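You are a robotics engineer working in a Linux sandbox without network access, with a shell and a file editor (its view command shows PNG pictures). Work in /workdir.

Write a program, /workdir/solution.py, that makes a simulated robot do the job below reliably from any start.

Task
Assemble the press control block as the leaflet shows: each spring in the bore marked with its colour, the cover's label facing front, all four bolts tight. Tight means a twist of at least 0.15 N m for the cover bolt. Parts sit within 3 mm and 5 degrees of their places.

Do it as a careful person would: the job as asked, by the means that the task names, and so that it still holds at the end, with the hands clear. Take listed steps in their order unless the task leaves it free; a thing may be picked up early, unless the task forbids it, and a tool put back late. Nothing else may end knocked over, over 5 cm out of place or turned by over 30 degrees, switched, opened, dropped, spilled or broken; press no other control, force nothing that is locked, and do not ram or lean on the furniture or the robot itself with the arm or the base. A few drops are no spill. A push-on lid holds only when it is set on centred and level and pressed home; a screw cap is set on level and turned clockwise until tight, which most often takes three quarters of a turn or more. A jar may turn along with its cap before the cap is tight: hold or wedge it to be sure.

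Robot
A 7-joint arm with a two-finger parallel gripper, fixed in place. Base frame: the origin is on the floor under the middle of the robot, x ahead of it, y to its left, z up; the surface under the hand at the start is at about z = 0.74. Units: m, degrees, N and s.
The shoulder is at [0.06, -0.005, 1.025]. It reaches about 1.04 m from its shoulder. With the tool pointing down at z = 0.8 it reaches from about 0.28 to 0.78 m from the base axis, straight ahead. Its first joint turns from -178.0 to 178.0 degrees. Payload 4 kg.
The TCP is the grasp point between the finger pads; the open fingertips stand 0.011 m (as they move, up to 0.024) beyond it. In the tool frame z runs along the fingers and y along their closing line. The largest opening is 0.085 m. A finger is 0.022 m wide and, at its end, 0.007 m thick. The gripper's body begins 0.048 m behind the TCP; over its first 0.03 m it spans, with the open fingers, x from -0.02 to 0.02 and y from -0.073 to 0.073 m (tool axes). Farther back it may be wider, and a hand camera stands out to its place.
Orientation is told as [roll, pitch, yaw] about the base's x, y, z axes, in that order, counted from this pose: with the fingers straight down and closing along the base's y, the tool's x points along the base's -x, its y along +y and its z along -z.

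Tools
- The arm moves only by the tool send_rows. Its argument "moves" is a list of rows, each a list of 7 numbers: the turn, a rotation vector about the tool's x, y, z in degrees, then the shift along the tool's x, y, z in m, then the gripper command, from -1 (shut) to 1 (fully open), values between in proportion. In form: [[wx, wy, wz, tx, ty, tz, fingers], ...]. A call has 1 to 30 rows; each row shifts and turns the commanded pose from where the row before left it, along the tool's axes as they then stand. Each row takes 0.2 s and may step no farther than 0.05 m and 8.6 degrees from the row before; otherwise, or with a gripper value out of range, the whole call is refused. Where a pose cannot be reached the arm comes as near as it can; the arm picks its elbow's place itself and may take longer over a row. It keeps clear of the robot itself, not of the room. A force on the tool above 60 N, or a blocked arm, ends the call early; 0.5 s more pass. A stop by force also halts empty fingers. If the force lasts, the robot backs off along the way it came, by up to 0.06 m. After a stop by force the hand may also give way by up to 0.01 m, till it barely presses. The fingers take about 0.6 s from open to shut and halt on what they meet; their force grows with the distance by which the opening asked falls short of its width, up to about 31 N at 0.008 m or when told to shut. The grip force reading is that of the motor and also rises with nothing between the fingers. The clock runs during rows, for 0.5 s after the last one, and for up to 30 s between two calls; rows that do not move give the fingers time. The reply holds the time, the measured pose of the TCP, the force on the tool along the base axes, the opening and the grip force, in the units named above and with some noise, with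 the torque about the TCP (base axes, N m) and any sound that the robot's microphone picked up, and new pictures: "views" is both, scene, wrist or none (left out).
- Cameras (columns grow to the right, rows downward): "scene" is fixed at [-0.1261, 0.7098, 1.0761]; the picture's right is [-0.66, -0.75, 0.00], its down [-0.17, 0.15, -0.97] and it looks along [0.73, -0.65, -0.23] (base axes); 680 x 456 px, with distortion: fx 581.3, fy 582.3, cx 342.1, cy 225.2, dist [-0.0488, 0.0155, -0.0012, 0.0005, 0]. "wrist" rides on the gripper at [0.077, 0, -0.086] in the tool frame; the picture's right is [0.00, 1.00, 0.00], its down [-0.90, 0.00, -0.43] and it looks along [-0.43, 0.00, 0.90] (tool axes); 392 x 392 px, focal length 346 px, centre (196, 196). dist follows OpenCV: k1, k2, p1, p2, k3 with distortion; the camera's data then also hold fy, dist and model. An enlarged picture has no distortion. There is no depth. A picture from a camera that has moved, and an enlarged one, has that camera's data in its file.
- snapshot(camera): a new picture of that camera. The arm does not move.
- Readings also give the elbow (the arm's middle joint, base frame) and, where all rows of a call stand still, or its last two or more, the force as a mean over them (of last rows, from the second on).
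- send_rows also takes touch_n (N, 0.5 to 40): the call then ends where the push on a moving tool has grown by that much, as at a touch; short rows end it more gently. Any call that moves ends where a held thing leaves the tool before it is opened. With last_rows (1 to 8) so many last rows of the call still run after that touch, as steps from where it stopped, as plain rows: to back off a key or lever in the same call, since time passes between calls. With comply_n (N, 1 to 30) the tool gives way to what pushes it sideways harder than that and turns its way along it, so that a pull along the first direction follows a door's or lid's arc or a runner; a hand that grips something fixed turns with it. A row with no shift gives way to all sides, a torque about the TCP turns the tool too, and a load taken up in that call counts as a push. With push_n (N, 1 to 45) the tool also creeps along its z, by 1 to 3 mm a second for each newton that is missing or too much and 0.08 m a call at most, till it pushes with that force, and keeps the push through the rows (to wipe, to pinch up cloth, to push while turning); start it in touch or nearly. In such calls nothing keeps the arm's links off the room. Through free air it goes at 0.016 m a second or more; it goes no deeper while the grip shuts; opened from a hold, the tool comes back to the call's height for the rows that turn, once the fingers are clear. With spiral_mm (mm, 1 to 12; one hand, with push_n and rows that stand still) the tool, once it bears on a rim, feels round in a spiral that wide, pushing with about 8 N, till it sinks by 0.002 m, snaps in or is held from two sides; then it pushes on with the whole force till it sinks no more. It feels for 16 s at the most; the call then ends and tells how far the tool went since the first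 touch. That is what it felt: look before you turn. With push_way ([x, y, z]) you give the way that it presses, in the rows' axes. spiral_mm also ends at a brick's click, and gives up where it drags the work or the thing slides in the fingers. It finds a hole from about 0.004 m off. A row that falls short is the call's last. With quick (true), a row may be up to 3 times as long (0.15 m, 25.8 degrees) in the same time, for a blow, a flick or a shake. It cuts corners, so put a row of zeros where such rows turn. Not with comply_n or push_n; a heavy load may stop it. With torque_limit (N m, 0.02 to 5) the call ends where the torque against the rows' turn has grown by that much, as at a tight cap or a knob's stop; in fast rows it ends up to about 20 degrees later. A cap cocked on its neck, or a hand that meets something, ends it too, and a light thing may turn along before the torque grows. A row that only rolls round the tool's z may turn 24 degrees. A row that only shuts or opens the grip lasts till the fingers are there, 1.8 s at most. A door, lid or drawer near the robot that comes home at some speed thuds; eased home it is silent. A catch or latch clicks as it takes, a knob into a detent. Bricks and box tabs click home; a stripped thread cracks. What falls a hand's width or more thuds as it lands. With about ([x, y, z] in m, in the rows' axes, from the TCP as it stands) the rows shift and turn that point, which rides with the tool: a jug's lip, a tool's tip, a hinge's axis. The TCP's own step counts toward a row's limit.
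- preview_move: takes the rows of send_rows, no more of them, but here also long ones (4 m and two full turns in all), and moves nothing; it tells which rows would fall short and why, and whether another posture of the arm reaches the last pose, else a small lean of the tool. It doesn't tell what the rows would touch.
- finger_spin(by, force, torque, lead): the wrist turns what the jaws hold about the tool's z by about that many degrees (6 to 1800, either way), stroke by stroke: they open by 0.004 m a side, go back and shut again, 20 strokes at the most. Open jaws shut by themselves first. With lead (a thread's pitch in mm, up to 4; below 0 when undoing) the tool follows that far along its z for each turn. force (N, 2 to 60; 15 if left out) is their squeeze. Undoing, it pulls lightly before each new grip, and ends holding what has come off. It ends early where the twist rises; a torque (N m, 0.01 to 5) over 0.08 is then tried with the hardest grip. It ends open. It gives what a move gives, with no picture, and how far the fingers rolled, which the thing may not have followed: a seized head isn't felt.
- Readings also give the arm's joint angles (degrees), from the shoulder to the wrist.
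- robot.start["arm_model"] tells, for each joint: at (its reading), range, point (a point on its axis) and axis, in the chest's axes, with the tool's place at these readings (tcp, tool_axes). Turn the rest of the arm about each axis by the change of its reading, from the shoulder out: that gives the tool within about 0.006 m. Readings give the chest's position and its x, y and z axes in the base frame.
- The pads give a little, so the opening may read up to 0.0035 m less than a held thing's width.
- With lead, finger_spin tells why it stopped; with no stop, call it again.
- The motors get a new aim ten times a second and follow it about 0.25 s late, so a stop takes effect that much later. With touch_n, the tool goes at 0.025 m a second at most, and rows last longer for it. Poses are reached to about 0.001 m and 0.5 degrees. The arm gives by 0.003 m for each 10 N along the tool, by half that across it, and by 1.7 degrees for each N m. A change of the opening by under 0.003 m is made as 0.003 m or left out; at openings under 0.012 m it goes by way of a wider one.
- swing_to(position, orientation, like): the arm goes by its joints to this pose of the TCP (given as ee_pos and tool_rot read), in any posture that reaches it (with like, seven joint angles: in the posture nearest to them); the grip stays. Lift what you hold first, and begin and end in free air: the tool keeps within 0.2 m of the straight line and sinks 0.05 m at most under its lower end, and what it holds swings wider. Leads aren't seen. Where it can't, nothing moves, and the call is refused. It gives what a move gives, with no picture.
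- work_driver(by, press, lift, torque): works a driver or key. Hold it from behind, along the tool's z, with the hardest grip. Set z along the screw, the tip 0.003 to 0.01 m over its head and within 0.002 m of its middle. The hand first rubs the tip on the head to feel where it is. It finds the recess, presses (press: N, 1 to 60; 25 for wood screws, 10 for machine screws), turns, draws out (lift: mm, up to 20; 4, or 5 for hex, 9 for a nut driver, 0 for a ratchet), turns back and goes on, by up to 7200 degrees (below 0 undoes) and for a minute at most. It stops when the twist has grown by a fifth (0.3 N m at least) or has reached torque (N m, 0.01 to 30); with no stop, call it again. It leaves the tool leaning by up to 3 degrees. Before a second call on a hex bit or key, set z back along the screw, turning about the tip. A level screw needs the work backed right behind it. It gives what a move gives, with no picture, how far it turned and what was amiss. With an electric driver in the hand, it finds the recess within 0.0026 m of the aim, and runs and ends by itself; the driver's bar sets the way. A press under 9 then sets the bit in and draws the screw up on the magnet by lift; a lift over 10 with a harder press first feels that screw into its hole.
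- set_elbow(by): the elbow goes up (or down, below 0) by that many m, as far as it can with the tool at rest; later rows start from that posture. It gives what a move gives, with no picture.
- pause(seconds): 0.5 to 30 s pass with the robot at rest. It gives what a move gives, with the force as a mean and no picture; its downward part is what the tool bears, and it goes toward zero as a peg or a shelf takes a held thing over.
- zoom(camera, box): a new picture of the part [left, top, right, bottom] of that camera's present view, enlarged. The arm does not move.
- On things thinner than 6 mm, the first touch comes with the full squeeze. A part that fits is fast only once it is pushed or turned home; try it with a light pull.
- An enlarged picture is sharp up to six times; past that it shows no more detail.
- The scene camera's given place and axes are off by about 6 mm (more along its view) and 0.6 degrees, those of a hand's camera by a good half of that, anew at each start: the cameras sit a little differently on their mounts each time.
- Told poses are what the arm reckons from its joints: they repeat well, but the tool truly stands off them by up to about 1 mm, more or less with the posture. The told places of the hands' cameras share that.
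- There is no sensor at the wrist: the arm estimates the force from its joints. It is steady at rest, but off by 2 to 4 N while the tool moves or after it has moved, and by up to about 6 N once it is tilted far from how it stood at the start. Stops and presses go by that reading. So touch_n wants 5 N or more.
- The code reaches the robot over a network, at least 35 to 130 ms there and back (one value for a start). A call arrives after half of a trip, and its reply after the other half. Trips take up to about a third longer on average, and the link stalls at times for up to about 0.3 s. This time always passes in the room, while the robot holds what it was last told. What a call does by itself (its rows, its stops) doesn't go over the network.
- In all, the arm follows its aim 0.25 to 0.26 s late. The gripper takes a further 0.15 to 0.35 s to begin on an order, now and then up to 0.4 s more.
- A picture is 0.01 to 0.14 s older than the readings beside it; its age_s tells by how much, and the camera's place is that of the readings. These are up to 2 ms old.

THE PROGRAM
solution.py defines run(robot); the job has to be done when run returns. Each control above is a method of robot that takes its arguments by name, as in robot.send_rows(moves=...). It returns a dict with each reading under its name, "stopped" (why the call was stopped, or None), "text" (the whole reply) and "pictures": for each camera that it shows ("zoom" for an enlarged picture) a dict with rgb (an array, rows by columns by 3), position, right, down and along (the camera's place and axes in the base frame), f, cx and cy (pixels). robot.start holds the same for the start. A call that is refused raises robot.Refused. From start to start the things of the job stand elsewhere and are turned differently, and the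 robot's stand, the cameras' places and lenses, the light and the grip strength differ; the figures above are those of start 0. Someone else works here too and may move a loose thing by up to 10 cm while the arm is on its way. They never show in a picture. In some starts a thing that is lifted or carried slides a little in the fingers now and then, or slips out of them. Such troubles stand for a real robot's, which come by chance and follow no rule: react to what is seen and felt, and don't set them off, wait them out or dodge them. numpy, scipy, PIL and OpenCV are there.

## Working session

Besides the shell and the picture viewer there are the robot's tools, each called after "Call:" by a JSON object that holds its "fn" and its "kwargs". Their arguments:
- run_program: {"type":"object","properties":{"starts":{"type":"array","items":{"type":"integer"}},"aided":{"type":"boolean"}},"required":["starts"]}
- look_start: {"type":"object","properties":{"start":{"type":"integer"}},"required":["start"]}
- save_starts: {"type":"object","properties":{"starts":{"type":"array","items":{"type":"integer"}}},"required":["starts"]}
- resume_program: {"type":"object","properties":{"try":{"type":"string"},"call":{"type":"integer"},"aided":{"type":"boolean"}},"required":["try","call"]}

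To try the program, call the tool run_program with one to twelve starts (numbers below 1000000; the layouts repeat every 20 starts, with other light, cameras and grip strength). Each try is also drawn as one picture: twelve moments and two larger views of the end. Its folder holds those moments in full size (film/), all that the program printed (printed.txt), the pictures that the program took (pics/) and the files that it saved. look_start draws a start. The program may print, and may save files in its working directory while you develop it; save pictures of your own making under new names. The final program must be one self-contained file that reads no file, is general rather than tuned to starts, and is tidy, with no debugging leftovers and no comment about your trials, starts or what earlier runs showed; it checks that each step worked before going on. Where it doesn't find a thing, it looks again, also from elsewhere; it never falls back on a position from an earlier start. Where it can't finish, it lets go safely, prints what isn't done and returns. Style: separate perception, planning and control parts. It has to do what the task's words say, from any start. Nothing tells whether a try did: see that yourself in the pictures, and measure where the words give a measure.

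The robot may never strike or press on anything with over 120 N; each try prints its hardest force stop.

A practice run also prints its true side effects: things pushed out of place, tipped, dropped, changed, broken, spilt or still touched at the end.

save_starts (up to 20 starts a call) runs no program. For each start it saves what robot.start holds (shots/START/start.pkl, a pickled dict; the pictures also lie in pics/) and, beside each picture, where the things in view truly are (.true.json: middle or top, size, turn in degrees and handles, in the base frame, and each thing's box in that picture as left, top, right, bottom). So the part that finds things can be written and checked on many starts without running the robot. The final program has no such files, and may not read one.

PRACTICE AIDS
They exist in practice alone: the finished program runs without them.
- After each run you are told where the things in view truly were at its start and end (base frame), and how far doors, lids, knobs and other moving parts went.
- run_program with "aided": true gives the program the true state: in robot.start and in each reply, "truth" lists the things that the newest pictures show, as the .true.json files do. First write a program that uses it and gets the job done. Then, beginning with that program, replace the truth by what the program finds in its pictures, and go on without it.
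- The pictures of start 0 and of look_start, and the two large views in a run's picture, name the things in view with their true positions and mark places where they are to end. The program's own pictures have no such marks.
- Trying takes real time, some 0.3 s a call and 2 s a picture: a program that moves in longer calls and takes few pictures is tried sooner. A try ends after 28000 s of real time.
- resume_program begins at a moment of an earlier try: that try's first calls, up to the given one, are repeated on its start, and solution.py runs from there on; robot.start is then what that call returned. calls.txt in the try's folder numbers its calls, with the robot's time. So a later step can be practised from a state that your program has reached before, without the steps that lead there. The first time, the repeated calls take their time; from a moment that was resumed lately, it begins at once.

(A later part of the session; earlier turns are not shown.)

```bash
cd /workdir; cut -c1-520 runs/031_start29/trace.txt
```

```text
638 p0 stroke False turned=300.03 t0=0.15 t1=0.02 f=[-0.2, 0.3, -0.2] d=[0.87, 0.45, 1.5] w=12.0 q=-114.9 
643 p1 seated bolt share=0.79 shift=[0.01, -0.31, 0.63] 
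643 p1 SEAT bolt top=[647.89, 82.89, 836.07] TRUE d=[0.1, -0.9, -0.6] tilt=0 yaw=62.0
643 p1 head ([0.648, 0.082, 0.809], 62.0, 0) head=[647.9, 82.58, 836.07] 
643 p1 key o=[585.41, -409.36, 824.07] yaw=180.14 half=[7.5, 31.5] block=[630.08, 0.84, 796.07] 
648 p2 PIC pre bolt ([0.648, 0.082, 0.809], 62.0, 0) key ([0.585, -0.41, 0.785], -90.0, 0) at=[585.55, -409.74, 869.27] h=179.9 
654 p2 took width=63.6 short=0.0 
654 p3 PIC held bolt ([0.648, 0.082, 0.809], 62.0, 0) key ([0.586, -0.409, 0.785], -90.0, 0) at=[584.59, -409.49, 820.36] h=180.2 
656 p4 PIC out bolt ([0.648, 0.082, 0.809], 62.0, 0) key ([0.586, -0.408, 0.827], -90.0, 0) at=[585.2, -408.57, 862.73] h=179.8 
661 p4 elbow q=[-12.2, 52.4, -49.1, 61.5, 37.4, 80.6, 18.2] to=[-1.9, 45.9, -21.9, 62.3, 16.4, 74.6, 30.0] 
662 p5 PIC hover bolt ([0.648, 0.082, 0.809], 62.0, 0) key ([0.649, 0.083, 0.893], -42.0, 1) at=[648.25, 82.4, 928.91] h=228.2 
675 p5 peck (0, 0) False short=7.94 sank=0.1 turned=84.09 f=[0.2, 0.1, 6.2] w=63.6 dt=7.3 
675 p6 PIC pecked bolt ([0.648, 0.082, 0.809], 62.0, 0) key ([0.65, 0.083, 0.875], -126.0, 1) at=[648.57, 83.45, 909.87] h=143.91 
689 p6 STOP send_rows stopped in row 21: the torque grew by the amount asked; the commanded pose is now the measured one [0.6477, 0.0829, 0.9049] 0.0636
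689 p6 peck (1, 0) True short=6.6 sank=3.8 turned=55.8 f=[-1.3, 0.3, -0.3] w=63.6 dt=4.6 
689 p7 PIC pecked bolt ([0.648, 0.082, 0.809], 59.0, 0) key ([0.648, 0.082, 0.87], -98.0, 1) at=[647.28, 82.53, 904.97] h=172.2 
693 p8 PIC undone bolt ([0.648, 0.082, 0.809], 129.0, 0) key ([0.648, 0.083, 0.87], -14.0, 1) at=[647.33, 82.31, 905.2] h=256.0 
714 p8 curve [(253.1, -0.08), (250.0, 0.16), (247.1, -0.04), (244.3, -0.09), (241.0, 0.0), (238.2, 0.06), (235.1, -0.07), (232.2, 0.0), (229.2, 0.01), (226.2, -0.05), (223.4, -0.01), (220.1, 0.13), (217.1, 0.0), (214.2, -0.1), (211.2, -0.22), (208.3, 0.03), (205.2, 0.03), (202.4, 0.16), (199.4, -0.01), (196.1, -0.02), (193.2, 0.03), (190.0, -0.08), (187.1, 0.02), (184.2, 0.04), (181.4, 0.0), (178.1, 0.14), (175.4, 0.4), (172.6, 0.29)] 
714 p9 PIC done bolt ([0.648, 0.082, 0.809], 62.0, 0) key ([0.648, 0.082, 0.87], -97.0, 0) at=[647.04, 82.63, 904.92] h=172.6 
718 p10 PIC undone bolt ([0.648, 0.082, 0.809], 129.0, 0) key ([0.648, 0.083, 0.87], -14.0, 0) at=[647.63, 82.02, 905.3] h=255.9 
739 p10 curve [(253.2, 0.04), (250.1, 0.04), (247.2, 0.02), (244.3, 0.16), (241.1, -0.02), (238.3, 0.06), (235.3, -0.2), (232.1, 0.01), (228.9, 0.03), (226.3, -0.12), (223.0, -0.08), (220.2, -0.04), (217.1, -0.03), (214.0, -0.03), (211.4, 0.07), (208.1, 0.13), (205.1, -0.06), (202.1, 0.09), (199.2, 0.11), (196.1, -0.02), (193.3, -0.17), (190.1, 0.01), (187.1, -0.03), (184.3, 0.06), (181.3, 0.28), (178.4, 0.2), (175.6, 0.07), (172.4, 0.03)] 
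739 p11 PIC done bolt ([0.648, 0.082, 0.809], 61.0, 0) key ([0.648, 0.082, 0.87], -97.0, 0) at=[647.0, 82.64, 904.94] h=172.4 
743 p12 PIC undone bolt ([0.648, 0.082, 0.809], 129.0, 0) key ([0.648, 0.083, 0.87], -14.0, 0) at=[647.64, 82.06, 905.31] h=256.2 
764 p12 curve [(253.3, -0.07), (250.1, 0.1), (247.2, -0.19), (244.1, 0.09), (241.4, 0.05), (238.3, -0.05), (235.1, 0.24), (232.3, 0.13), (228.9, 0.09), (226.1, 0.09), (223.3, -0.07), (220.3, -0.09), (217.0, 0.02), (214.0, -0.04), (211.3, -0.2), (208.0, 0.09), (205.4, -0.05), (202.2, 0.05), (199.1, 0.08), (196.1, 0.07), (193.3, -0.02), (190.2, 0.01), (187.2, 0.14), (184.4, 0.08), (181.3, 0.17), (178.2, 0.19), (175.6, 0.33), (172.7, 0.41)] 
764 p13 PIC done bolt ([0.648, 0.082, 0.809], 62.0, 0) key ([0.648, 0.082, 0.87], -97.0, 0) at=[646.99, 82.58, 904.9] h=172.7 
769 p13 out False f0=[-1.0, 0.4, -0.4] f=[-0.6, 0.6, -2.1] tip=7.54 
772 p14 PIC hover bolt ([0.648, 0.082, 0.809], 72.0, 0) key ([0.648, 0.084, 0.895], -41.0, 0) at=[647.19, 83.04, 929.92] h=228.5 
784 p14 STOP send_rows stopped in row 19: the torque grew by the amount asked; the commanded pose is now the measured one [0.6482, 0.0828, 0.9048] 0.0636
784 p14 peck (0.8, 0) True short=6.75 sank=4.0 turned=49.9 f=[-1.5, -0.4, 0.1] w=63.6 dt=5.7 
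784 p15 PIC pecked bolt ([0.648, 0.082, 0.809], 64.0, 0) key ([0.649, 0.082, 0.87], -92.0, 1) at=[647.87, 82.49, 904.82] h=178.1 
790 p15 out False f0=[-1.4, 0.5, 0.2] f=[-1.0, 0.8, -2.5] tip=7.45 
792 p16 PIC hover bolt ([0.648, 0.082, 0.809], 86.0, 0) key ([0.648, 0.083, 0.893], -41.0, 1) at=[647.26, 82.51, 928.24] h=228.3 
801 p16 STOP send_rows stopped in row 21: the torque grew by the amount asked; the commanded pose is now the measured one [0.6483, 0.0822, 0.9042] 0.0636
801 p16 peck (0, 0.8) True short=6.47 sank=4.3 turned=59.1 f=[-0.3, 0.2, -0.1] w=63.6 dt=5.2 
801 p17 PIC pecked bolt ([0.648, 0.082, 0.809], 57.0, 0) key ([0.649, 0.082, 0.87], -100.0, 1) at=[647.94, 81.96, 904.27] h=168.9 
806 p17 out False f0=[-0.7, 0.4, -1.1] f=[-0.8, -1.0, -2.3] tip=7.0 
809 p18 PIC hover bolt ([0.648, 0.082, 0.809], 77.0, 0) key ([0.649, 0.083, 0.895], -41.0, 1) at=[648.04, 82.55, 929.21] h=228.0 
822 p18 peck (-1.5, 0) False short=7.24 sank=0.2 turned=83.9 f=[-0.2, 0.2, 8.2] w=63.6 dt=6.5 
822 p19 PIC pecked bolt ([0.648, 0.082, 0.809], 76.0, 0) key ([0.651, 0.084, 0.875], -125.0, 1) at=[650.1, 83.94, 909.11] h=144.1 
827 p20 PIC hover bolt ([0.648, 0.082, 0.809], 76.0, 0) key ([0.648, 0.083, 0.895], -42.0, 1) at=[647.38, 82.73, 929.3] h=227.9 
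838 p20 STOP send_rows stopped in row 20: the torque grew by the amount asked; the commanded pose is now the measured one [0.6474, 0.0827, 0.904] 0.0636
838 p20 peck (0, -1.5) True short=7.23 sank=5.2 turned=55.1 f=[0.5, 0.2, -0.1] w=63.6 dt=4.8 
838 p21 PIC pecked bolt ([0.648, 0.082, 0.809], 62.0, 0) key ([0.648, 0.082, 0.87], -97.0, 0) at=[646.98, 82.45, 904.12] h=172.9 
843 p21 out False f0=[-0.6, 0.5, 0.5] f=[0.0, -0.4, -2.0] tip=7.35 
846 p22 PIC hover bolt ([0.648, 0.082, 0.809], 80.0, 0) key ([0.648, 0.083, 0.895], -41.0, 1) at=[647.71, 83.2, 929.32] h=228.0 
854 p22 STOP send_rows stopped in row 20: the torque grew by the amount asked; the commanded pose is now the measured one [0.6471, 0.0826, 0.9038] 0.0636
854 p22 peck (1.5, 0) True short=5.95 sank=4.1 turned=56.99 f=[-0.6, 0.2, -0.6] w=63.6 dt=4.8 
854 p23 PIC pecked bolt ([0.648, 0.082, 0.809], 60.0, 0) key ([0.648, 0.082, 0.87], -98.0, 0) at=[646.66, 82.33, 903.92] h=171.0 
859 p23 out False f0=[-1.0, 0.1, -0.8] f=[-1.4, 0.5, -1.8] tip=6.65 
864 p24 PIC back bolt ([0.648, 0.082, 0.809], 79.0, 0) key ([0.585, -0.41, 0.83], -89.0, 1) at=[584.18, -409.57, 863.7] h=180.1 
869 p24 stand short=0.0 
872 p25 PIC end bolt ([0.648, 0.082, 0.809], 79.0, 0) key ([0.585, -0.41, 0.785], -89.0, 0) at=[584.61, -409.2, 869.04] h=180.0 
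```

```bash
cd /workdir && wc -l src/*.py && cat src/h_arm.py && cat dev/h_key.py
```

```text
   332 src/a_model.py
   244 src/b_view.py
    96 src/c_block.py
   267 src/d_survey.py
   118 src/e_close.py
   159 src/e_stray.py
    86 src/f_reach.py
   410 src/g_plan.py
   170 src/h_arm.py
   468 src/i_job.py
  2350 total
# ======================================================================================
# Control
# ======================================================================================

class Trouble(Exception):
    """A step went wrong in a way that another attempt may mend."""


class Dropped(Trouble):
    """The held thing has left the fingers."""


class Arm:
    """Moves the tool along poses, works the gripper and takes pictures."""

    LONGEST_STEP, WIDEST_TURN, WIDEST_ROLL, MOST_ROWS = 0.047, 7.5, 23.5, 30
    FINEST_PIXEL, ELBOW_DRIFT = 0.18 * MM, 0.12

    def __init__(self, robot):
        self.robot = robot
        self.optics = Optics()
        self.bias = np.zeros(3)
        self.note(robot.start)
        self.fingers = self.finger_command(self.opening)

    def call(self, control, **arguments):
        try:
            return getattr(self.robot, control)(**arguments)
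        except self.robot.Refused as refusal:
            raise Trouble(f"{control} was refused: {refusal}") from None

    def note(self, reply):
        self.reply = reply
        self.opening = reply["grip_width"]
        self.place = reply["ee_pos"] + self.bias
        self.axes = Rotation.from_euler("xyz", reply["tool_rot"], degrees=True).as_matrix() @ TOOL_DOWN

    @property
    def pose(self):
        """The measured pose; its heading tells how far the wrist is wound."""
        heading = bearing(self.axes[:, 1]) - 90
        along = self.axes[:, 2] @ turn_z(heading)
        wound = natural_heading(self.place) + self.reply["joint angles"][6]
        return Pose(self.place, wound + wrap(heading - wound),
                    float(np.degrees(np.arctan2(-along[0], -along[2]))))

    @staticmethod
    def finger_command(opening):
        return float(np.clip(2 * opening / FULL_OPENING - 1, -1, 1))

    def still_rows(self, count):
        return [[0, 0, 0, 0, 0, 0, self.fingers]] * count

    def rows_along(self, poses, step):
        """Rows from the measured pose through the poses, so that no error builds up."""
        rows, start, place, axes = [], self.pose, self.place, self.axes
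        for goal in poses:
            turn = np.hypot(goal.heading - start.heading, goal.lean - start.lean)
            count = int(max(np.linalg.norm(goal.place - start.place) / step,
                            turn / self.WIDEST_TURN)) + 1
            for share in np.arange(1, count + 1) / count:
                pose = start.toward(goal, share)
                turn = Rotation.from_matrix(axes.T @ pose.axes).as_rotvec(degrees=True)
                rows.append([*turn.tolist(), *((pose.place - place) @ axes).tolist(), self.fingers])
                place, axes = pose.place, pose.axes
            start = goal
        return rows

    def send(self, rows, **options):
        """Run the rows; tells whether a touch that was asked for ended them."""
        for first in range(0, len(rows), self.MOST_ROWS):
            self.note(self.call("send_rows", moves=rows[first:first + self.MOST_ROWS], **options))
            stop = self.reply["stopped"]
            if stop and "left the tool" in stop:
                raise Dropped("it slipped out of the fingers")
            if stop and ("as was asked" in stop or "torque" in stop):
                return True
            if stop:
                raise Trouble(stop)
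        return False

    def move(self, *poses, step=LONGEST_STEP, rest=0, **options):
        return self.send(self.rows_along(poses, step) + self.still_rows(rest), **options)

    def roll(self, by, **options):
        """Turn the tool clockwise about its own axis."""
        count = int(abs(by) / self.WIDEST_ROLL) + 1
        return self.send([[0, 0, by / count, 0, 0, 0, self.fingers]] * count, **options)

    def error_to(self, pose):
        """How far the fingertips are from where the pose has them."""
        turn = Rotation.from_matrix(self.axes.T @ pose.axes).magnitude()
        return max(np.linalg.norm(self.place - pose.place), 0.05 * turn)

    def settle(self, pose, tolerance=0.35 * MM):
        """Correct what the last move left over."""
        for _ in range(3):
            if self.error_to(pose) < tolerance:
                return
            self.move(pose, rest=1)
        if self.error_to(pose) > tolerance + 1.5 * MM:
            trace("short", goal=pose.place, h=pose.heading, l=pose.lean, at=self.place, q=self.reply["joint angles"])
            raise Trouble("the arm falls short of its pose")

    def open_to(self, opening):
        self.fingers = self.finger_command(opening)
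        self.send(self.still_rows(1))

    def grasp(self, width, play):
        """Shut the fingers; tells whether they hold something of that width, or up to `play` less."""
        self.open_to(0)
        if self.opening > width + 1.5 * MM:
            self.send(self.still_rows(3))
        return -play - 2.5 * MM < self.opening - width < 2.5 * MM

    def spin(self, by, torque):
        """Screw in what lies between the jaws; tells whether the twist has reached the torque.

        The jaws take a new hold at each stroke, so the tool need hardly follow the thread.
        """
        self.note(self.call("finger_spin", by=by, lead=0.1, force=15, torque=torque))
        self.fingers = self.finger_command(self.opening)
        trace("spin", self.reply["stopped"], by=by, at=self.place * 1000, q7=self.reply["joint angles"][6])
        return "torque asked for" in (self.reply["stopped"] or "")

    def raise_elbow(self):
        """Bring the elbow back up if it has drifted to the side."""
        _, normal = wrist_of(self.pose)
        if abs((self.reply["elbow"] - SHOULDER) @ normal) > self.ELBOW_DRIFT:
            q = self.reply["joint angles"]
            self.note(self.call("set_elbow", by=0.3))
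            trace("elbow", q=q, to=self.reply["joint angles"])

    def untwist(self):
        """In free air: go back to the usual posture if the shoulder or the wrist has swung round."""
        swing, pitch, _, _, twist, bend, _ = self.reply["joint angles"]
        pose = self.pose
        toward = bearing(wrist_of(pose)[0])
        if pitch < 0 or bend < 0 or abs(twist) > 120 or abs(swing - toward) > 90:
            trace("swing", q=self.reply["joint angles"])
            roll = float(np.clip(pose.heading - natural_heading(pose.place), -170, 170))
            self.note(self.call("swing_to", position=list(self.reply["ee_pos"]),
                                orientation=list(self.reply["tool_rot"]),
                                like=[toward, 25, 0, 85, 0, 70, roll]))
            trace("swung", q=self.reply["joint angles"])

    def view_of(self, picture):
        """The picture as a view. Its camera's place also shows how far the arm's readings are off."""
        view = View(picture, self.opening, self.optics)
        self.bias = self.bias + 0.25 * np.clip(view.tool_place - self.place, -MM, MM)
        self.note(self.reply)
        return view

    def look(self):
        return self.view_of(self.call("snapshot", camera="wrist")["pictures"]["wrist"])

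    def look_closely(self, points, margin):
        """An enlarged picture that holds the points and `margin` around them."""
        seen = ((np.atleast_2d(points) - self.place) @ self.axes - CAMERA_PLACE) @ CAMERA_AXES
        camera = self.robot.start["pictures"]["wrist"]
        pixels = (camera["cx"], camera["cy"]) + camera["f"] * seen[:, :2] / seen[:, 2:]
        size = len(camera["rgb"])
        scale = camera["f"] / seen[:, 2].min()
        half = np.ptp(pixels, axis=0).max() / 2 + scale * margin + 0.02 * camera["f"]
        half = float(np.clip(half, min(scale * self.FINEST_PIXEL, 1) * size / 2, size / 2))
        x, y = np.clip((pixels.min(axis=0) + pixels.max(axis=0)) / 2, half, size - half).tolist()
        reply = self.call("zoom", camera="wrist", box=[x - half, y - half, x + half, y + half])
        return self.view_of(reply["pictures"]["zoom"])


def _run(robot):
    job=resumed(robot); arm=job.arm; bench=job.bench; b=bench.block
    W=2*(BOLT.radius+FINGER_GAP); arm.open_to(W)
    seat=bolt_seats()[0]; head=b.point(*seat.hole,BOLT.seated)
    def truth(name,near):
        T=[t for t in _S['truth'] if name in t['name']]
        t=min(T,key=lambda t:np.linalg.norm(t['centre']-near)) if T else {}
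        return t.get('centre'),t.get('yaw'),t.get('tilt')
    def pic(tag,pts,m=.012):
        arm.look_closely(pts,m); trace('PIC',tag,'bolt',truth('bolt',head),'key',truth('key',head),at=arm.place*1000,h=arm.pose.heading)
    home=top_grip(.013,.006,0).pose(head,natural_heading(head))
    job.twist(replace(home,heading=home.heading+150),300)
    arm.roll(arm.pose.heading-home.heading); arm.move(home.moved(UP*.03))
    off=job.look_at_seat(seat,head); head[:2]+=off[:2]; trace('head',truth('bolt',head),head=head*1000)
    K=bench.key[0].frame; trace('key',o=K.origin*1000,yaw=K.yaw,half=np.array(bench.key[0].half)*1000,block=b.origin*1000)
    centre=np.array([.585,-.41,.816])+b.origin-(.63,0,.796)
    grip=Grip(0,np.array([0,0,-.003])); L=.070
    arm.fingers=arm.finger_command(.076)
    pose=unwound(grip.pose(centre,180))
    job.travel(pose.moved(UP*.05)); pic('pre',centre,.045)
    job.take(Grasp(pose,.064,np.array([[*(centre-UP*z),.004] for z in (0,.03,.066)]),grip=grip,play=2*MM))
    pic('held',[centre,centre-UP*L],.035)
    arm.move(pose.moved(UP*.045),step=.01,rest=1); pic('out',[centre+UP*.045,centre-UP*.025],.035)
    def over(p,h,z): return grip.pose(p+UP*(L+z),h)
    def peck(off,h):
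        p=head+turn_z(h)@(*off,0)*MM
        arm.move(over(p,h,.008),rest=1)
        short=job.lower(over(p,h,-.007),touch=6,creep=.02)
        z0=arm.place[2]; t0=_S['t']
        hit=arm.send([[0,0,3,0,0,0,-1]]*28,push_n=7,torque_limit=.3)
        trace('peck',off,hit,short=short/MM,sank=(z0-arm.place[2])/MM,turned=h-arm.pose.heading,f=arm.reply['ft_force'],w=arm.opening/MM,dt=_S['t']-t0)
        pic('pecked',[grip.top(arm.pose),head],.035)
        return (grip.top(arm.pose)[2]-L)<head[2]-.003
    def out():
        arm.roll(-4); f0=arm.reply['ft_force']
        hit=arm.move(arm.pose.moved(UP*.012),step=2*MM,touch_n=10)
        trace('out',hit,f0=f0,f=arm.reply['ft_force'],tip=(grip.top(arm.pose)[2]-L-head[2])/MM)
        return not hit
    h=natural_heading(head)+40
    job.travel(over(head,h,.02)); pic('hover',[grip.top(arm.pose),head],.035)
    for off in [(0,0),(1,0),(-1,0),(0,1),(0,-1)]:
        if peck(off,h): break
        arm.move(arm.pose.moved(UP*.008))
    else: return
    for cycle in range(3):
        for _ in range(3): arm.send([[0,0,-7,0,0,0,-1]]*4)
        pic('undone',[grip.top(arm.pose),head],.035)
        row=[]
        for k in range(28):
            arm.send([[0,0,3,0,0,0,-1]]); row.append((round(arm.pose.heading,1),arm.reply['wrist_torque'][2]))
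        trace('curve',row); pic('done',[grip.top(arm.pose),head],.035)
    arm.send([[0,0,-7,0,0,0,-1]]*4); arm.send([[0,0,3,0,0,0,-1]]*3)
    if not out(): return
    for off in [(.8,0),(0,.8),(-1.5,0),(0,-1.5),(1.5,0)]:
        job.travel(over(head,h,.02)); pic('hover',[grip.top(arm.pose),head],.035)
        if peck(off,h):
            arm.send([[0,0,-7,0,0,0,-1]]*5); arm.send([[0,0,3,0,0,0,-1]]*3)
            if not out(): return
        else: arm.move(arm.pose.moved(UP*.008))
    job.travel(pose.moved(UP*.045)); pic('back',[centre+UP*.045,centre-UP*.042],.035)
    short=job.lower(pose.moved(UP*MM),creep=.022); trace('stand',short=short/MM)
    if short<.01:
        job.let_go(); arm.move(pose.moved(UP*.05)); pic('end',centre,.045)
```

```bash
cd /workdir && cat src/i_job.py
```

```text
# ======================================================================================
# The job
# ======================================================================================

TOUCH = 7.0
CREEP_STEP = 1.5 * MM
TIGHT_TORQUE, FIRM_TORQUE = 0.19, 0.3
STROKE, MOST_STROKES = 300.0, 6
NUDGES = np.array([(x, y, 0) for x, y in ((0, 0), (-1.3, 0), (1.3, 0), (0, 1.3), (0, -1.3), (0, 0),
                                          (-2.6, 0), (2.6, 0))]) * MM
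ATTEMPTS = 7


class Job:
    """Leads the arm through the leaflet's steps, and checks each of them."""

    def __init__(self, robot):
        self.arm = Arm(robot)
        self.bench = None
        self.held = None
        self.stale = False

    # ---- Moving about ----

    def spheres(self):
        hand = hand_spheres(round(self.arm.opening, 3))
        return np.vstack([hand, self.held.held_spheres]) if self.held else hand

    def travel(self, goal):
        *way, _ = plan_route(self.bench, self.arm.pose, goal, self.spheres())
        if way:
            self.arm.move(*way)
            self.arm.raise_elbow()
        self.arm.move(goal, rest=1)
        self.arm.settle(goal, tolerance=4 * MM)

    def view_from(self, pose):
        self.travel(pose)
        return self.arm.look()

    def rise(self):
        """Go up, over the leaflet's height."""
        self.arm.move(*climb(self.arm.pose, NOMINAL_TABLE + 0.2, 0.62))
        self.arm.move(*climb(self.arm.pose, NOMINAL_TABLE + 0.36, 0.55))
        self.arm.untwist()
        self.arm.raise_elbow()

    # ---- Handling ----

    def lower(self, pose, touch=TOUCH, creep=0.0):
        """From straight over the pose, feel down to it; tells how far over it the tool stopped.

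        It creeps for the first stretch, so that a touch there doesn't shift the load in the fingers.
        """
        start = self.arm.place[2]
        self.arm.settle(pose.at_height(start))
        heights = np.arange(start - CREEP_STEP, max(start - creep, pose.place[2]), -CREEP_STEP)
        if self.arm.move(*map(pose.at_height, heights), pose, touch_n=touch):
            return self.arm.place[2] - pose.place[2]
        return 0.0

    def take(self, grasp):
        """Come down on the thing with the fingers on either side of it, and grip it."""
        short = self.lower(grasp.pose)
        if short > 2.5 * MM:
            raise Trouble("the fingers met something on their way down")
        self.arm.settle(grasp.pose.moved(UP * (short + MM) * (short != 0)), tolerance=0.5 * MM)
        if not self.arm.grasp(grasp.width, grasp.play):
            self.arm.open_to(grasp.width + 2 * grasp.gap)
            raise Trouble("the fingers did not close on it")
        self.held = grasp
        trace("took", width=self.arm.opening * 1000, short=short / MM)

    def let_go(self):
        held, self.held = self.held, None
        self.arm.open_to(held.width + 2 * RELEASE_GAP)

    def set_down(self, pose):
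        """Put what the hand holds down at the pose, and lift the hand clear of it."""
        self.travel(pose.moved(UP * 0.03))
        short = self.lower(pose)
        trace("set down", short=short / MM)
        self.let_go()
        self.arm.move(self.arm.pose.moved(UP * 0.04))

    # ---- Finding things ----

    def search_block(self):
        self.rise()
        for pose in search_poses():
            self.arm.move(*sweep(self.arm.pose, pose), rest=1)
            view = self.arm.look()
            colour = table_colour(view)
            if colour is not None:
                self.arm.optics.table_rgb = view.table_rgb = colour
                if block := find_block(view, NOMINAL_TABLE + BLOCK_SIZE[2]):
                    return block
        raise Trouble("the block is not to be seen")

    def find_block_again(self):
        """Look round the block's last place, and take on the place where it is now."""
        bench, block = self.bench, self.bench.block
        spots = [(0, 0), (-0.1, 0.1), (-0.1, -0.1), (0, 0.18), (0, -0.18), (0.1, 0)]
        poses = [overview(block.point(x + MARK_X, y), 0.36) for x, y in spots]
        for pose in with_room(bench, poses, self.spheres()):
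            view = self.view_from(pose)
            found = block_under_cover(view, block) if bench.covered else find_block(view, block.origin[2])
            if found and found.bore_y == block.bore_y:
                trace("block", moved=(found.origin - block.origin) / MM, yaw=found.yaw - block.yaw)
                bench.block = replace(found, yaw=block.yaw + wrap(found.yaw - block.yaw))
                return True
        return False

    def sight_block(self, view):
        """Correct the block's place by its marks in the view; tells whether they were there."""
        block = self.bench.block
        marks = sight_marks(view, block, reach=3.5 * MM)
        if marks:
            shift = np.mean([place - block.mark(colour) for colour, place in marks.items()], axis=0)
            trace("marks", n=len(marks), shift=shift / MM)
            block.origin = block.origin + shift
        return bool(marks)

    def survey_views(self):
        views = []
        for pose in survey_poses(self.bench.block):
            self.arm.move(*sweep(self.arm.pose, pose), rest=1)
            views.append(self.arm.look())
        self.arm.untwist()
        return views

    def explore(self):
        """Find the block, learn the camera's mount from it and take stock of the table."""
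        self.bench = Bench(self.search_block())
        views = self.survey_views()
        self.bench.leaflet = find_leaflet(Chart(views, self.bench.block))
        poses = with_room(self.bench, calibration_poses(self.bench.block), self.spheres())
        result = calibrate([self.view_from(pose) for pose in poses], self.bench.block)
        if len(poses) < 4 or not result:
            raise Trouble("the sightings of the block disagree")
        self.arm.optics.mount, self.bench.block = result
        for view in views:
            view.set_mount(self.arm.optics.mount)
        self.bench = survey_bench(Chart(views, self.bench.block), self.bench)
        self.stale = False
        trace("stock", [(p.kind.name, np.round(p.top[:2], 3).tolist()) for p in self.bench.parts])

    def survey_again(self):
        """Take stock anew. Parts that are no longer where they were are searched for."""
        self.rise()
        self.arm.open_to(FULL_OPENING)
        self.find_block_again()
        self.rise()
        chart, before = Chart(self.survey_views(), self.bench.block), self.bench.parts
        self.bench = bench = survey_bench(chart, self.bench)
        seen = bench.parts
        bench.parts = [part for part in before if part.tilt == 0 and among(part, seen)]
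        trace("stock", len(bench.parts), [(p.kind.name, np.round(p.top[:2], 3).tolist()) for p in seen if not among(p, bench.parts)])
        for kind in bench.missing():
            leads = [part.top for part in seen + before if part.kind is kind and not among(part, bench.parts)]
            for lead in leads + find_leads(chart, bench, kind):
                if kind in bench.missing():
                    self.retrieve(kind, lead)
        self.stale = False

    def examine(self, kind, near):
        """Look at the place from several sides; gives the part of this kind that is there, if any."""
        views = []
        self.arm.fingers = self.arm.finger_command(FULL_OPENING)
        for pose in close_views(self.bench, near):
            self.travel(pose)
            views.append(self.arm.look_closely(near, 0.03 + kind.length / 2))
        part = identify(views, self.bench, kind, near) if len(views) > 1 else None
        trace("EXAM", kind.name, views=len(views), near=near * 1000, **(dict(mid=part.middle * 1000, tilt=part.tilt, az=bearing(part.axis)) if part else {}))
        return None if not part or among(part, self.bench.parts) else part

    def retrieve(self, kind, near):
        """If a stray part is near that place, stand it where it can be taken, and list it."""
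        for _ in range(4):
            part = self.examine(kind, near)
            if not part:
                return
            ready = part.tilt == 0 and any(grasps_of(self.bench, part))
            plan = None if ready else plan_righting(self.bench, part)
            if not plan:
                return self.bench.parts.append(part)
            grasp, release = plan
            trace("righting", lean=grasp.pose.lean, roll=roll_of(grasp.pose), width=grasp.width / MM, down=release.lean, to=release.place * 1000)
            self.arm.fingers = self.arm.finger_command(grasp.width + 2 * grasp.gap)
            self.travel(grasp.pose.moved(UP * (part.solid.frame.origin[2] - part.lowest + 0.012)))
            self.take(grasp)
            self.set_down(release)
            near = carried(part, grasp.pose, release).middle

    # ---- The round parts ----

    def find_part(self, part, pose):
        """Pin the part down from the pose, or else from straight above."""
        self.travel(pose)
        top = locate_part(self.arm.look_closely(part.top, part.kind.radius + 0.012), part, 9 * MM)
        if top is None:
            for above in with_room(self.bench, [overview(part.top, 0.24)], self.spheres()):
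                self.travel(above)
                top = locate_part(self.arm.look_closely(part.top, 0.035), part, 0.014)
        if top is None:
            self.bench.parts.remove(part)
            raise Trouble(f"the {part.kind.name} is not where it was")
        part.top = top

    def fetch(self, seat):
        kind, bench = seat.kind, self.bench
        width = 2 * kind.radius
        plan = plan_transfer(bench, seat, [part for part in bench.parts if part.kind is kind and part.tilt == 0])
        if not plan:
            raise Trouble(f"no {kind.name} is seen where the fingers have room")
        part, heading, grip = plan
        self.arm.fingers = self.arm.finger_command(width + 2 * FINGER_GAP)
        self.find_part(part, look_pose(bench, part, heading, grip))
        _, heading, grip = plan_transfer(bench, seat, [part]) or plan
        trace("plan", seat.name, lean=grip.lean, roll=heading - natural_heading(part.top), top=part.top * 1000)
        self.travel(look_pose(bench, part, heading, grip))
        bench.parts.remove(part)
        self.take(Grasp(grip.pose(part.top, heading), width, part.spheres, grip=grip))

    def aim(self, seat):
        """Bring the held part over its hole; gives the heading, and where its top is when it is let go."""
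        kind, held = seat.kind, self.held
        for _ in range(3):
            block = self.bench.block
            placing = plan_placing(self.bench, seat, held.grip)
            if not placing:
                raise Trouble("the fingers have no room at its seat")
            heading, drop, _ = placing
            self.travel(held.grip.pose(seat.hover(block), heading))
            mouth = block.point(*seat.hole, kind.mouth)
            if kind is BOLT:
                seen = locate_hole(self.arm.look_closely(mouth, 0.012), mouth)
                if seen is not None:
                    block.origin = block.origin + seen - mouth
                    return heading, seat.top(block) + UP * drop
            else:
                mark = min(map(block.mark, COLOURS), key=lambda mark: flat_distance(mark, mouth)
                           + (not in_sight(self.arm.pose, held.width, mark, MARK_RADIUS)))
                view = self.arm.look_closely([mouth, mark], 0.012)
                trace("HAND", kind.name, top=held.grip.top(self.arm.pose) * 1000, heading=heading)
                if self.sight_block(view):
                    return heading, seat.top(block) + UP * drop + play_of_seat(view, seat, block)
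            if not self.find_block_again():
                break
        raise Trouble("its hole is not to be seen")

    def insert(self, seat):
        """Feel the held part into its hole and let it go there."""
        kind, grip = seat.kind, self.held.grip
        for nudge in NUDGES:
            heading, top = self.aim(seat)
            top = top + turn_z(heading) @ nudge
            entering = self.bench.block.origin[2] + kind.mouth + kind.length
            self.arm.move(grip.pose(np.r_[top[:2], entering + 0.011], heading), rest=1)
            short = self.lower(grip.pose(top, heading), creep=0.011 + LEAST_ENTRY)
            entry = entering - grip.top(self.arm.pose)[2]
            trace("insert", short=short / MM, entry=entry / MM, force=self.arm.reply["ft_force"])
            if entry > LEAST_ENTRY - 1.5 * MM:
                return self.let_go()
            self.arm.move(self.arm.pose.moved(UP * 0.015))
        raise Trouble("it does not go into its hole")

    def look_at_seat(self, seat, top):
        """From over the seat: how far the top of its part is from that place; None if unseen."""
        pose = self.arm.pose
        self.travel(top_grip(FULL_OPENING / 2, -0.05, max(pose.lean, 0)).pose(top, pose.heading))
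        offset = seated_offset(self.arm.look_closely(top, seat.kind.radius + 0.014), seat.kind, top)
        trace("SEAT", seat.kind.name, top=top * 1000)
        return offset

    def is_seated(self, seat):
        offset = self.look_at_seat(seat, seat.top(self.bench.block))
        return offset is not None and offset[2] < 2.5 * MM

    def press_home(self, seat):
        """Press with the shut fingertips on a part that stands proud of its seat."""
        pose = top_grip(0, 0, 0).pose(seat.top(self.bench.block) + UP * 0.5 * MM, self.arm.pose.heading)
        self.travel(pose.moved(UP * (seat.kind.mouth + seat.kind.length - seat.kind.seated + 0.01)))
        self.arm.open_to(0)
        self.lower(pose, touch=1.5 * TOUCH)
        self.arm.move(self.arm.pose.moved(UP * 0.02))
        self.arm.open_to(FULL_OPENING / 2)

    def fit_part(self, seat):
        self.fetch(seat)
        try:
            self.insert(seat)
        except Dropped:
            self.held = None
            if flat_distance(self.arm.place, seat.top(self.bench.block)) > 0.03 or not self.is_seated(seat):
                raise
        if not self.is_seated(seat):
            self.press_home(seat)
            if not self.is_seated(seat):
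                raise Trouble("it does not sit in its place")
        self.bench.filled.append(seat)

    # ---- The cover ----

    def read_label(self):
        """Turn the cover's frame so that the label is seen on its front."""
        cover, seen = self.bench.cover, []
        self.arm.fingers = self.arm.finger_command(FULL_OPENING)
        for pose in side_views(self.bench, cover):
            direction = bearing(pose.axes @ CAMERA_ALONG)
            if any(abs(wrap(direction - other)) < 50 for other in seen):
                continue
            seen.append(direction)
            view = self.view_from(pose)
            cover = locate_cover(view, cover, 8 * MM)
            if not cover:
                raise Trouble("the cover is not where it was")
            evidence = label_evidence([view], cover)
            trace("label", evidence=evidence)
            if abs(evidence) > 0.15:
                self.bench.cover = replace(cover, yaw=wrap(cover.yaw + 180 * (evidence < 0)))
                return
        raise Trouble("the cover's label is not to be seen")

    def fetch_cover(self):
        """Take the cover; gives the tool's heading from the cover's yaw."""
        if not self.bench.cover:
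            raise Trouble("the cover is not to be seen")
        self.read_label()
        plan = plan_cover(self.bench)
        if not plan:
            raise Trouble("the fingers have no room at the cover")
        grip, turn, gap = plan
        cover = self.bench.cover
        self.arm.fingers = self.arm.finger_command(COVER_SIZE[0] + 2 * gap)
        view = self.view_from(unwound(grip.pose(cover.origin + UP * 0.06, cover.yaw + turn)))
        cover = locate_cover(view, cover, 6 * MM)
        if not cover:
            raise Trouble("the cover is not where it was")
        cover.origin[2] = self.bench.block.table + COVER_SIZE[2]
        pose = unwound(grip.pose(cover.origin, cover.yaw + turn))
        self.arm.move(pose.moved(UP * 0.035))
        self.bench.cover = None
        self.take(Grasp(pose, COVER_SIZE[0], cover_spheres(cover), gap, grip))
        return turn

    def fit_cover(self):
        turn = self.fetch_cover()
        bench, planned = self.bench, self.held.grip
        beside = unwound(planned.pose(bench.cover_seat.point(0.032, 0, 0.036), bench.block.yaw + turn))
        view = self.view_from(beside)
        trace("HAND", "cover", top=planned.top(self.arm.pose) * 1000, heading=beside.heading)
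        grip = measure_cover_grip(view, self.arm.pose, planned)
        if not grip or abs(grip.lean - planned.lean) > 6:
            raise Trouble("it has shifted in the fingers")
        if not self.sight_block(view):
            raise Trouble("the block is not where it was")
        for nudge in NUDGES:
            pose = grip.pose(bench.cover_seat.origin + turn_z(beside.heading) @ nudge - UP * MM, beside.heading)
            self.arm.move(pose.moved(UP * 0.036), rest=1)
            short = self.lower(pose, touch=1.5 * TOUCH)
            trace("cover on", short=short / MM, force=self.arm.reply["ft_force"])
            if short < 4 * MM:
                break
            self.arm.move(pose.moved(UP * 0.036))
        else:
            raise Trouble("it does not go on")
        self.let_go()
        self.arm.move(self.arm.pose.moved(UP * 0.06), rest=1)
        cover = locate_cover(self.arm.look(), bench.cover_seat, 4 * MM)
        if not cover or np.linalg.norm(cover.origin - bench.cover_seat.origin) > 2.8 * MM:
            raise Trouble("it does not sit in its place")
        bench.covered = True

    # ---- The bolts ----

    def twist(self, pose, by):
        """Take the bolt's head at the pose and turn it clockwise; tells whether it has resisted."""
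        self.arm.roll(self.arm.pose.heading - pose.heading)
        self.arm.settle(pose, tolerance=0.5 * MM)
        if not self.arm.grasp(2 * BOLT.radius, play=MM):
            raise Trouble("the fingers did not close on its head")
        t0 = self.arm.reply["wrist_torque"][2]
        resisted = self.arm.roll(by, torque_limit=FIRM_TORQUE)
        trace("stroke", resisted, turned=pose.heading - self.arm.pose.heading, t0=t0, t1=self.arm.reply["wrist_torque"][2], f=self.arm.reply["ft_force"], d=(self.arm.place - pose.place) / MM, w=self.arm.opening / MM, q=self.arm.reply["joint angles"][6])
        self.arm.open_to(2 * (BOLT.radius + FINGER_GAP))
        return resisted

    def tighten(self, seat):
        """Run the bolt down in long strokes, prove its torque, and end with a firmer twist."""
        width, head = 2 * BOLT.radius, self.bench.block.point(*seat.hole, BOLT.seated)
        self.arm.fingers = self.arm.finger_command(width + 2 * FINGER_GAP)
        grip = top_grip(width, BOLT.grip_depth - 2 * MM, 0)
        self.travel(grip.pose(head + UP * 0.035, natural_heading(head)))
        offset = self.look_at_seat(seat, head)
        if offset is None:
            raise Trouble("the bolt is not where it was")
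        head[:2] += offset[:2]
        pose = grip.pose(head, self.arm.pose.heading)
        self.arm.move(pose.moved(UP * 0.016))
        if self.lower(pose) > MM:
            raise Trouble("the fingers met something on their way down")
        for _ in range(MOST_STROKES):
            if self.twist(replace(pose, heading=pose.heading + STROKE / 2), STROKE):
                break
        self.arm.roll(self.arm.pose.heading - pose.heading)
        for _ in range(3):
            self.arm.settle(pose, tolerance=0.5 * MM)
            if self.arm.spin(600, TIGHT_TORQUE):
                break
        else:
            raise Trouble("it does not come tight")
        self.twist(pose, 24)
        self.arm.move(self.arm.pose.moved(UP * 0.02))
        offset = self.look_at_seat(seat, head)
        if offset is None or offset[2] > 0.7 * BOLT_THREAD:
            raise Trouble("its head is not down on the cover")

    # ---- The whole ----

    def attempt(self, name, step, *arguments):
        """Do the step; after a trouble, put the load back, look at the bench anew and try again."""
        for _ in range(ATTEMPTS):
            try:
                if self.held:
                    self.set_down(self.held.pose)
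                if self.stale and step != self.explore:
                    self.survey_again()
                step(*arguments)
                return True
            except Trouble as trouble:
                print(f"{name}: {trouble}")
                self.stale = True
                if isinstance(trouble, Dropped):
                    self.held = None
        return False

    def withdraw(self):
        """Let go of what is still held, as low as can be, and take the hand clear."""
        with suppress(Trouble):
            if self.held:
                self.set_down(self.held.pose)
        with suppress(Trouble):
            if self.held:
                self.arm.move(self.arm.pose.at_height(self.bench.block.table), touch_n=TOUCH)
                self.let_go()
        with suppress(Trouble):
            self.rise()

    def steps(self):
        return ([(seat.name, self.fit_part, seat) for seat in assembly_seats(self.bench.block)]
                + [("cover", self.fit_cover)]
                + [(seat.name, self.fit_part, seat) for seat in bolt_seats()]
                + [(f"tightening {seat.name}", self.tighten, seat) for seat in bolt_seats()])

    def run(self):
        if not self.attempt("survey", self.explore):
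            self.withdraw()
            return print("Not done: the block was not found, so nothing is assembled.")
        steps = self.steps()
        while steps and self.attempt(*steps[0]):
            steps.pop(0)
        self.withdraw()
        print("Not done: " + ", ".join(step[0] for step in steps) if steps else "The block is assembled.")


def run(robot):
    Job(robot).run()
```

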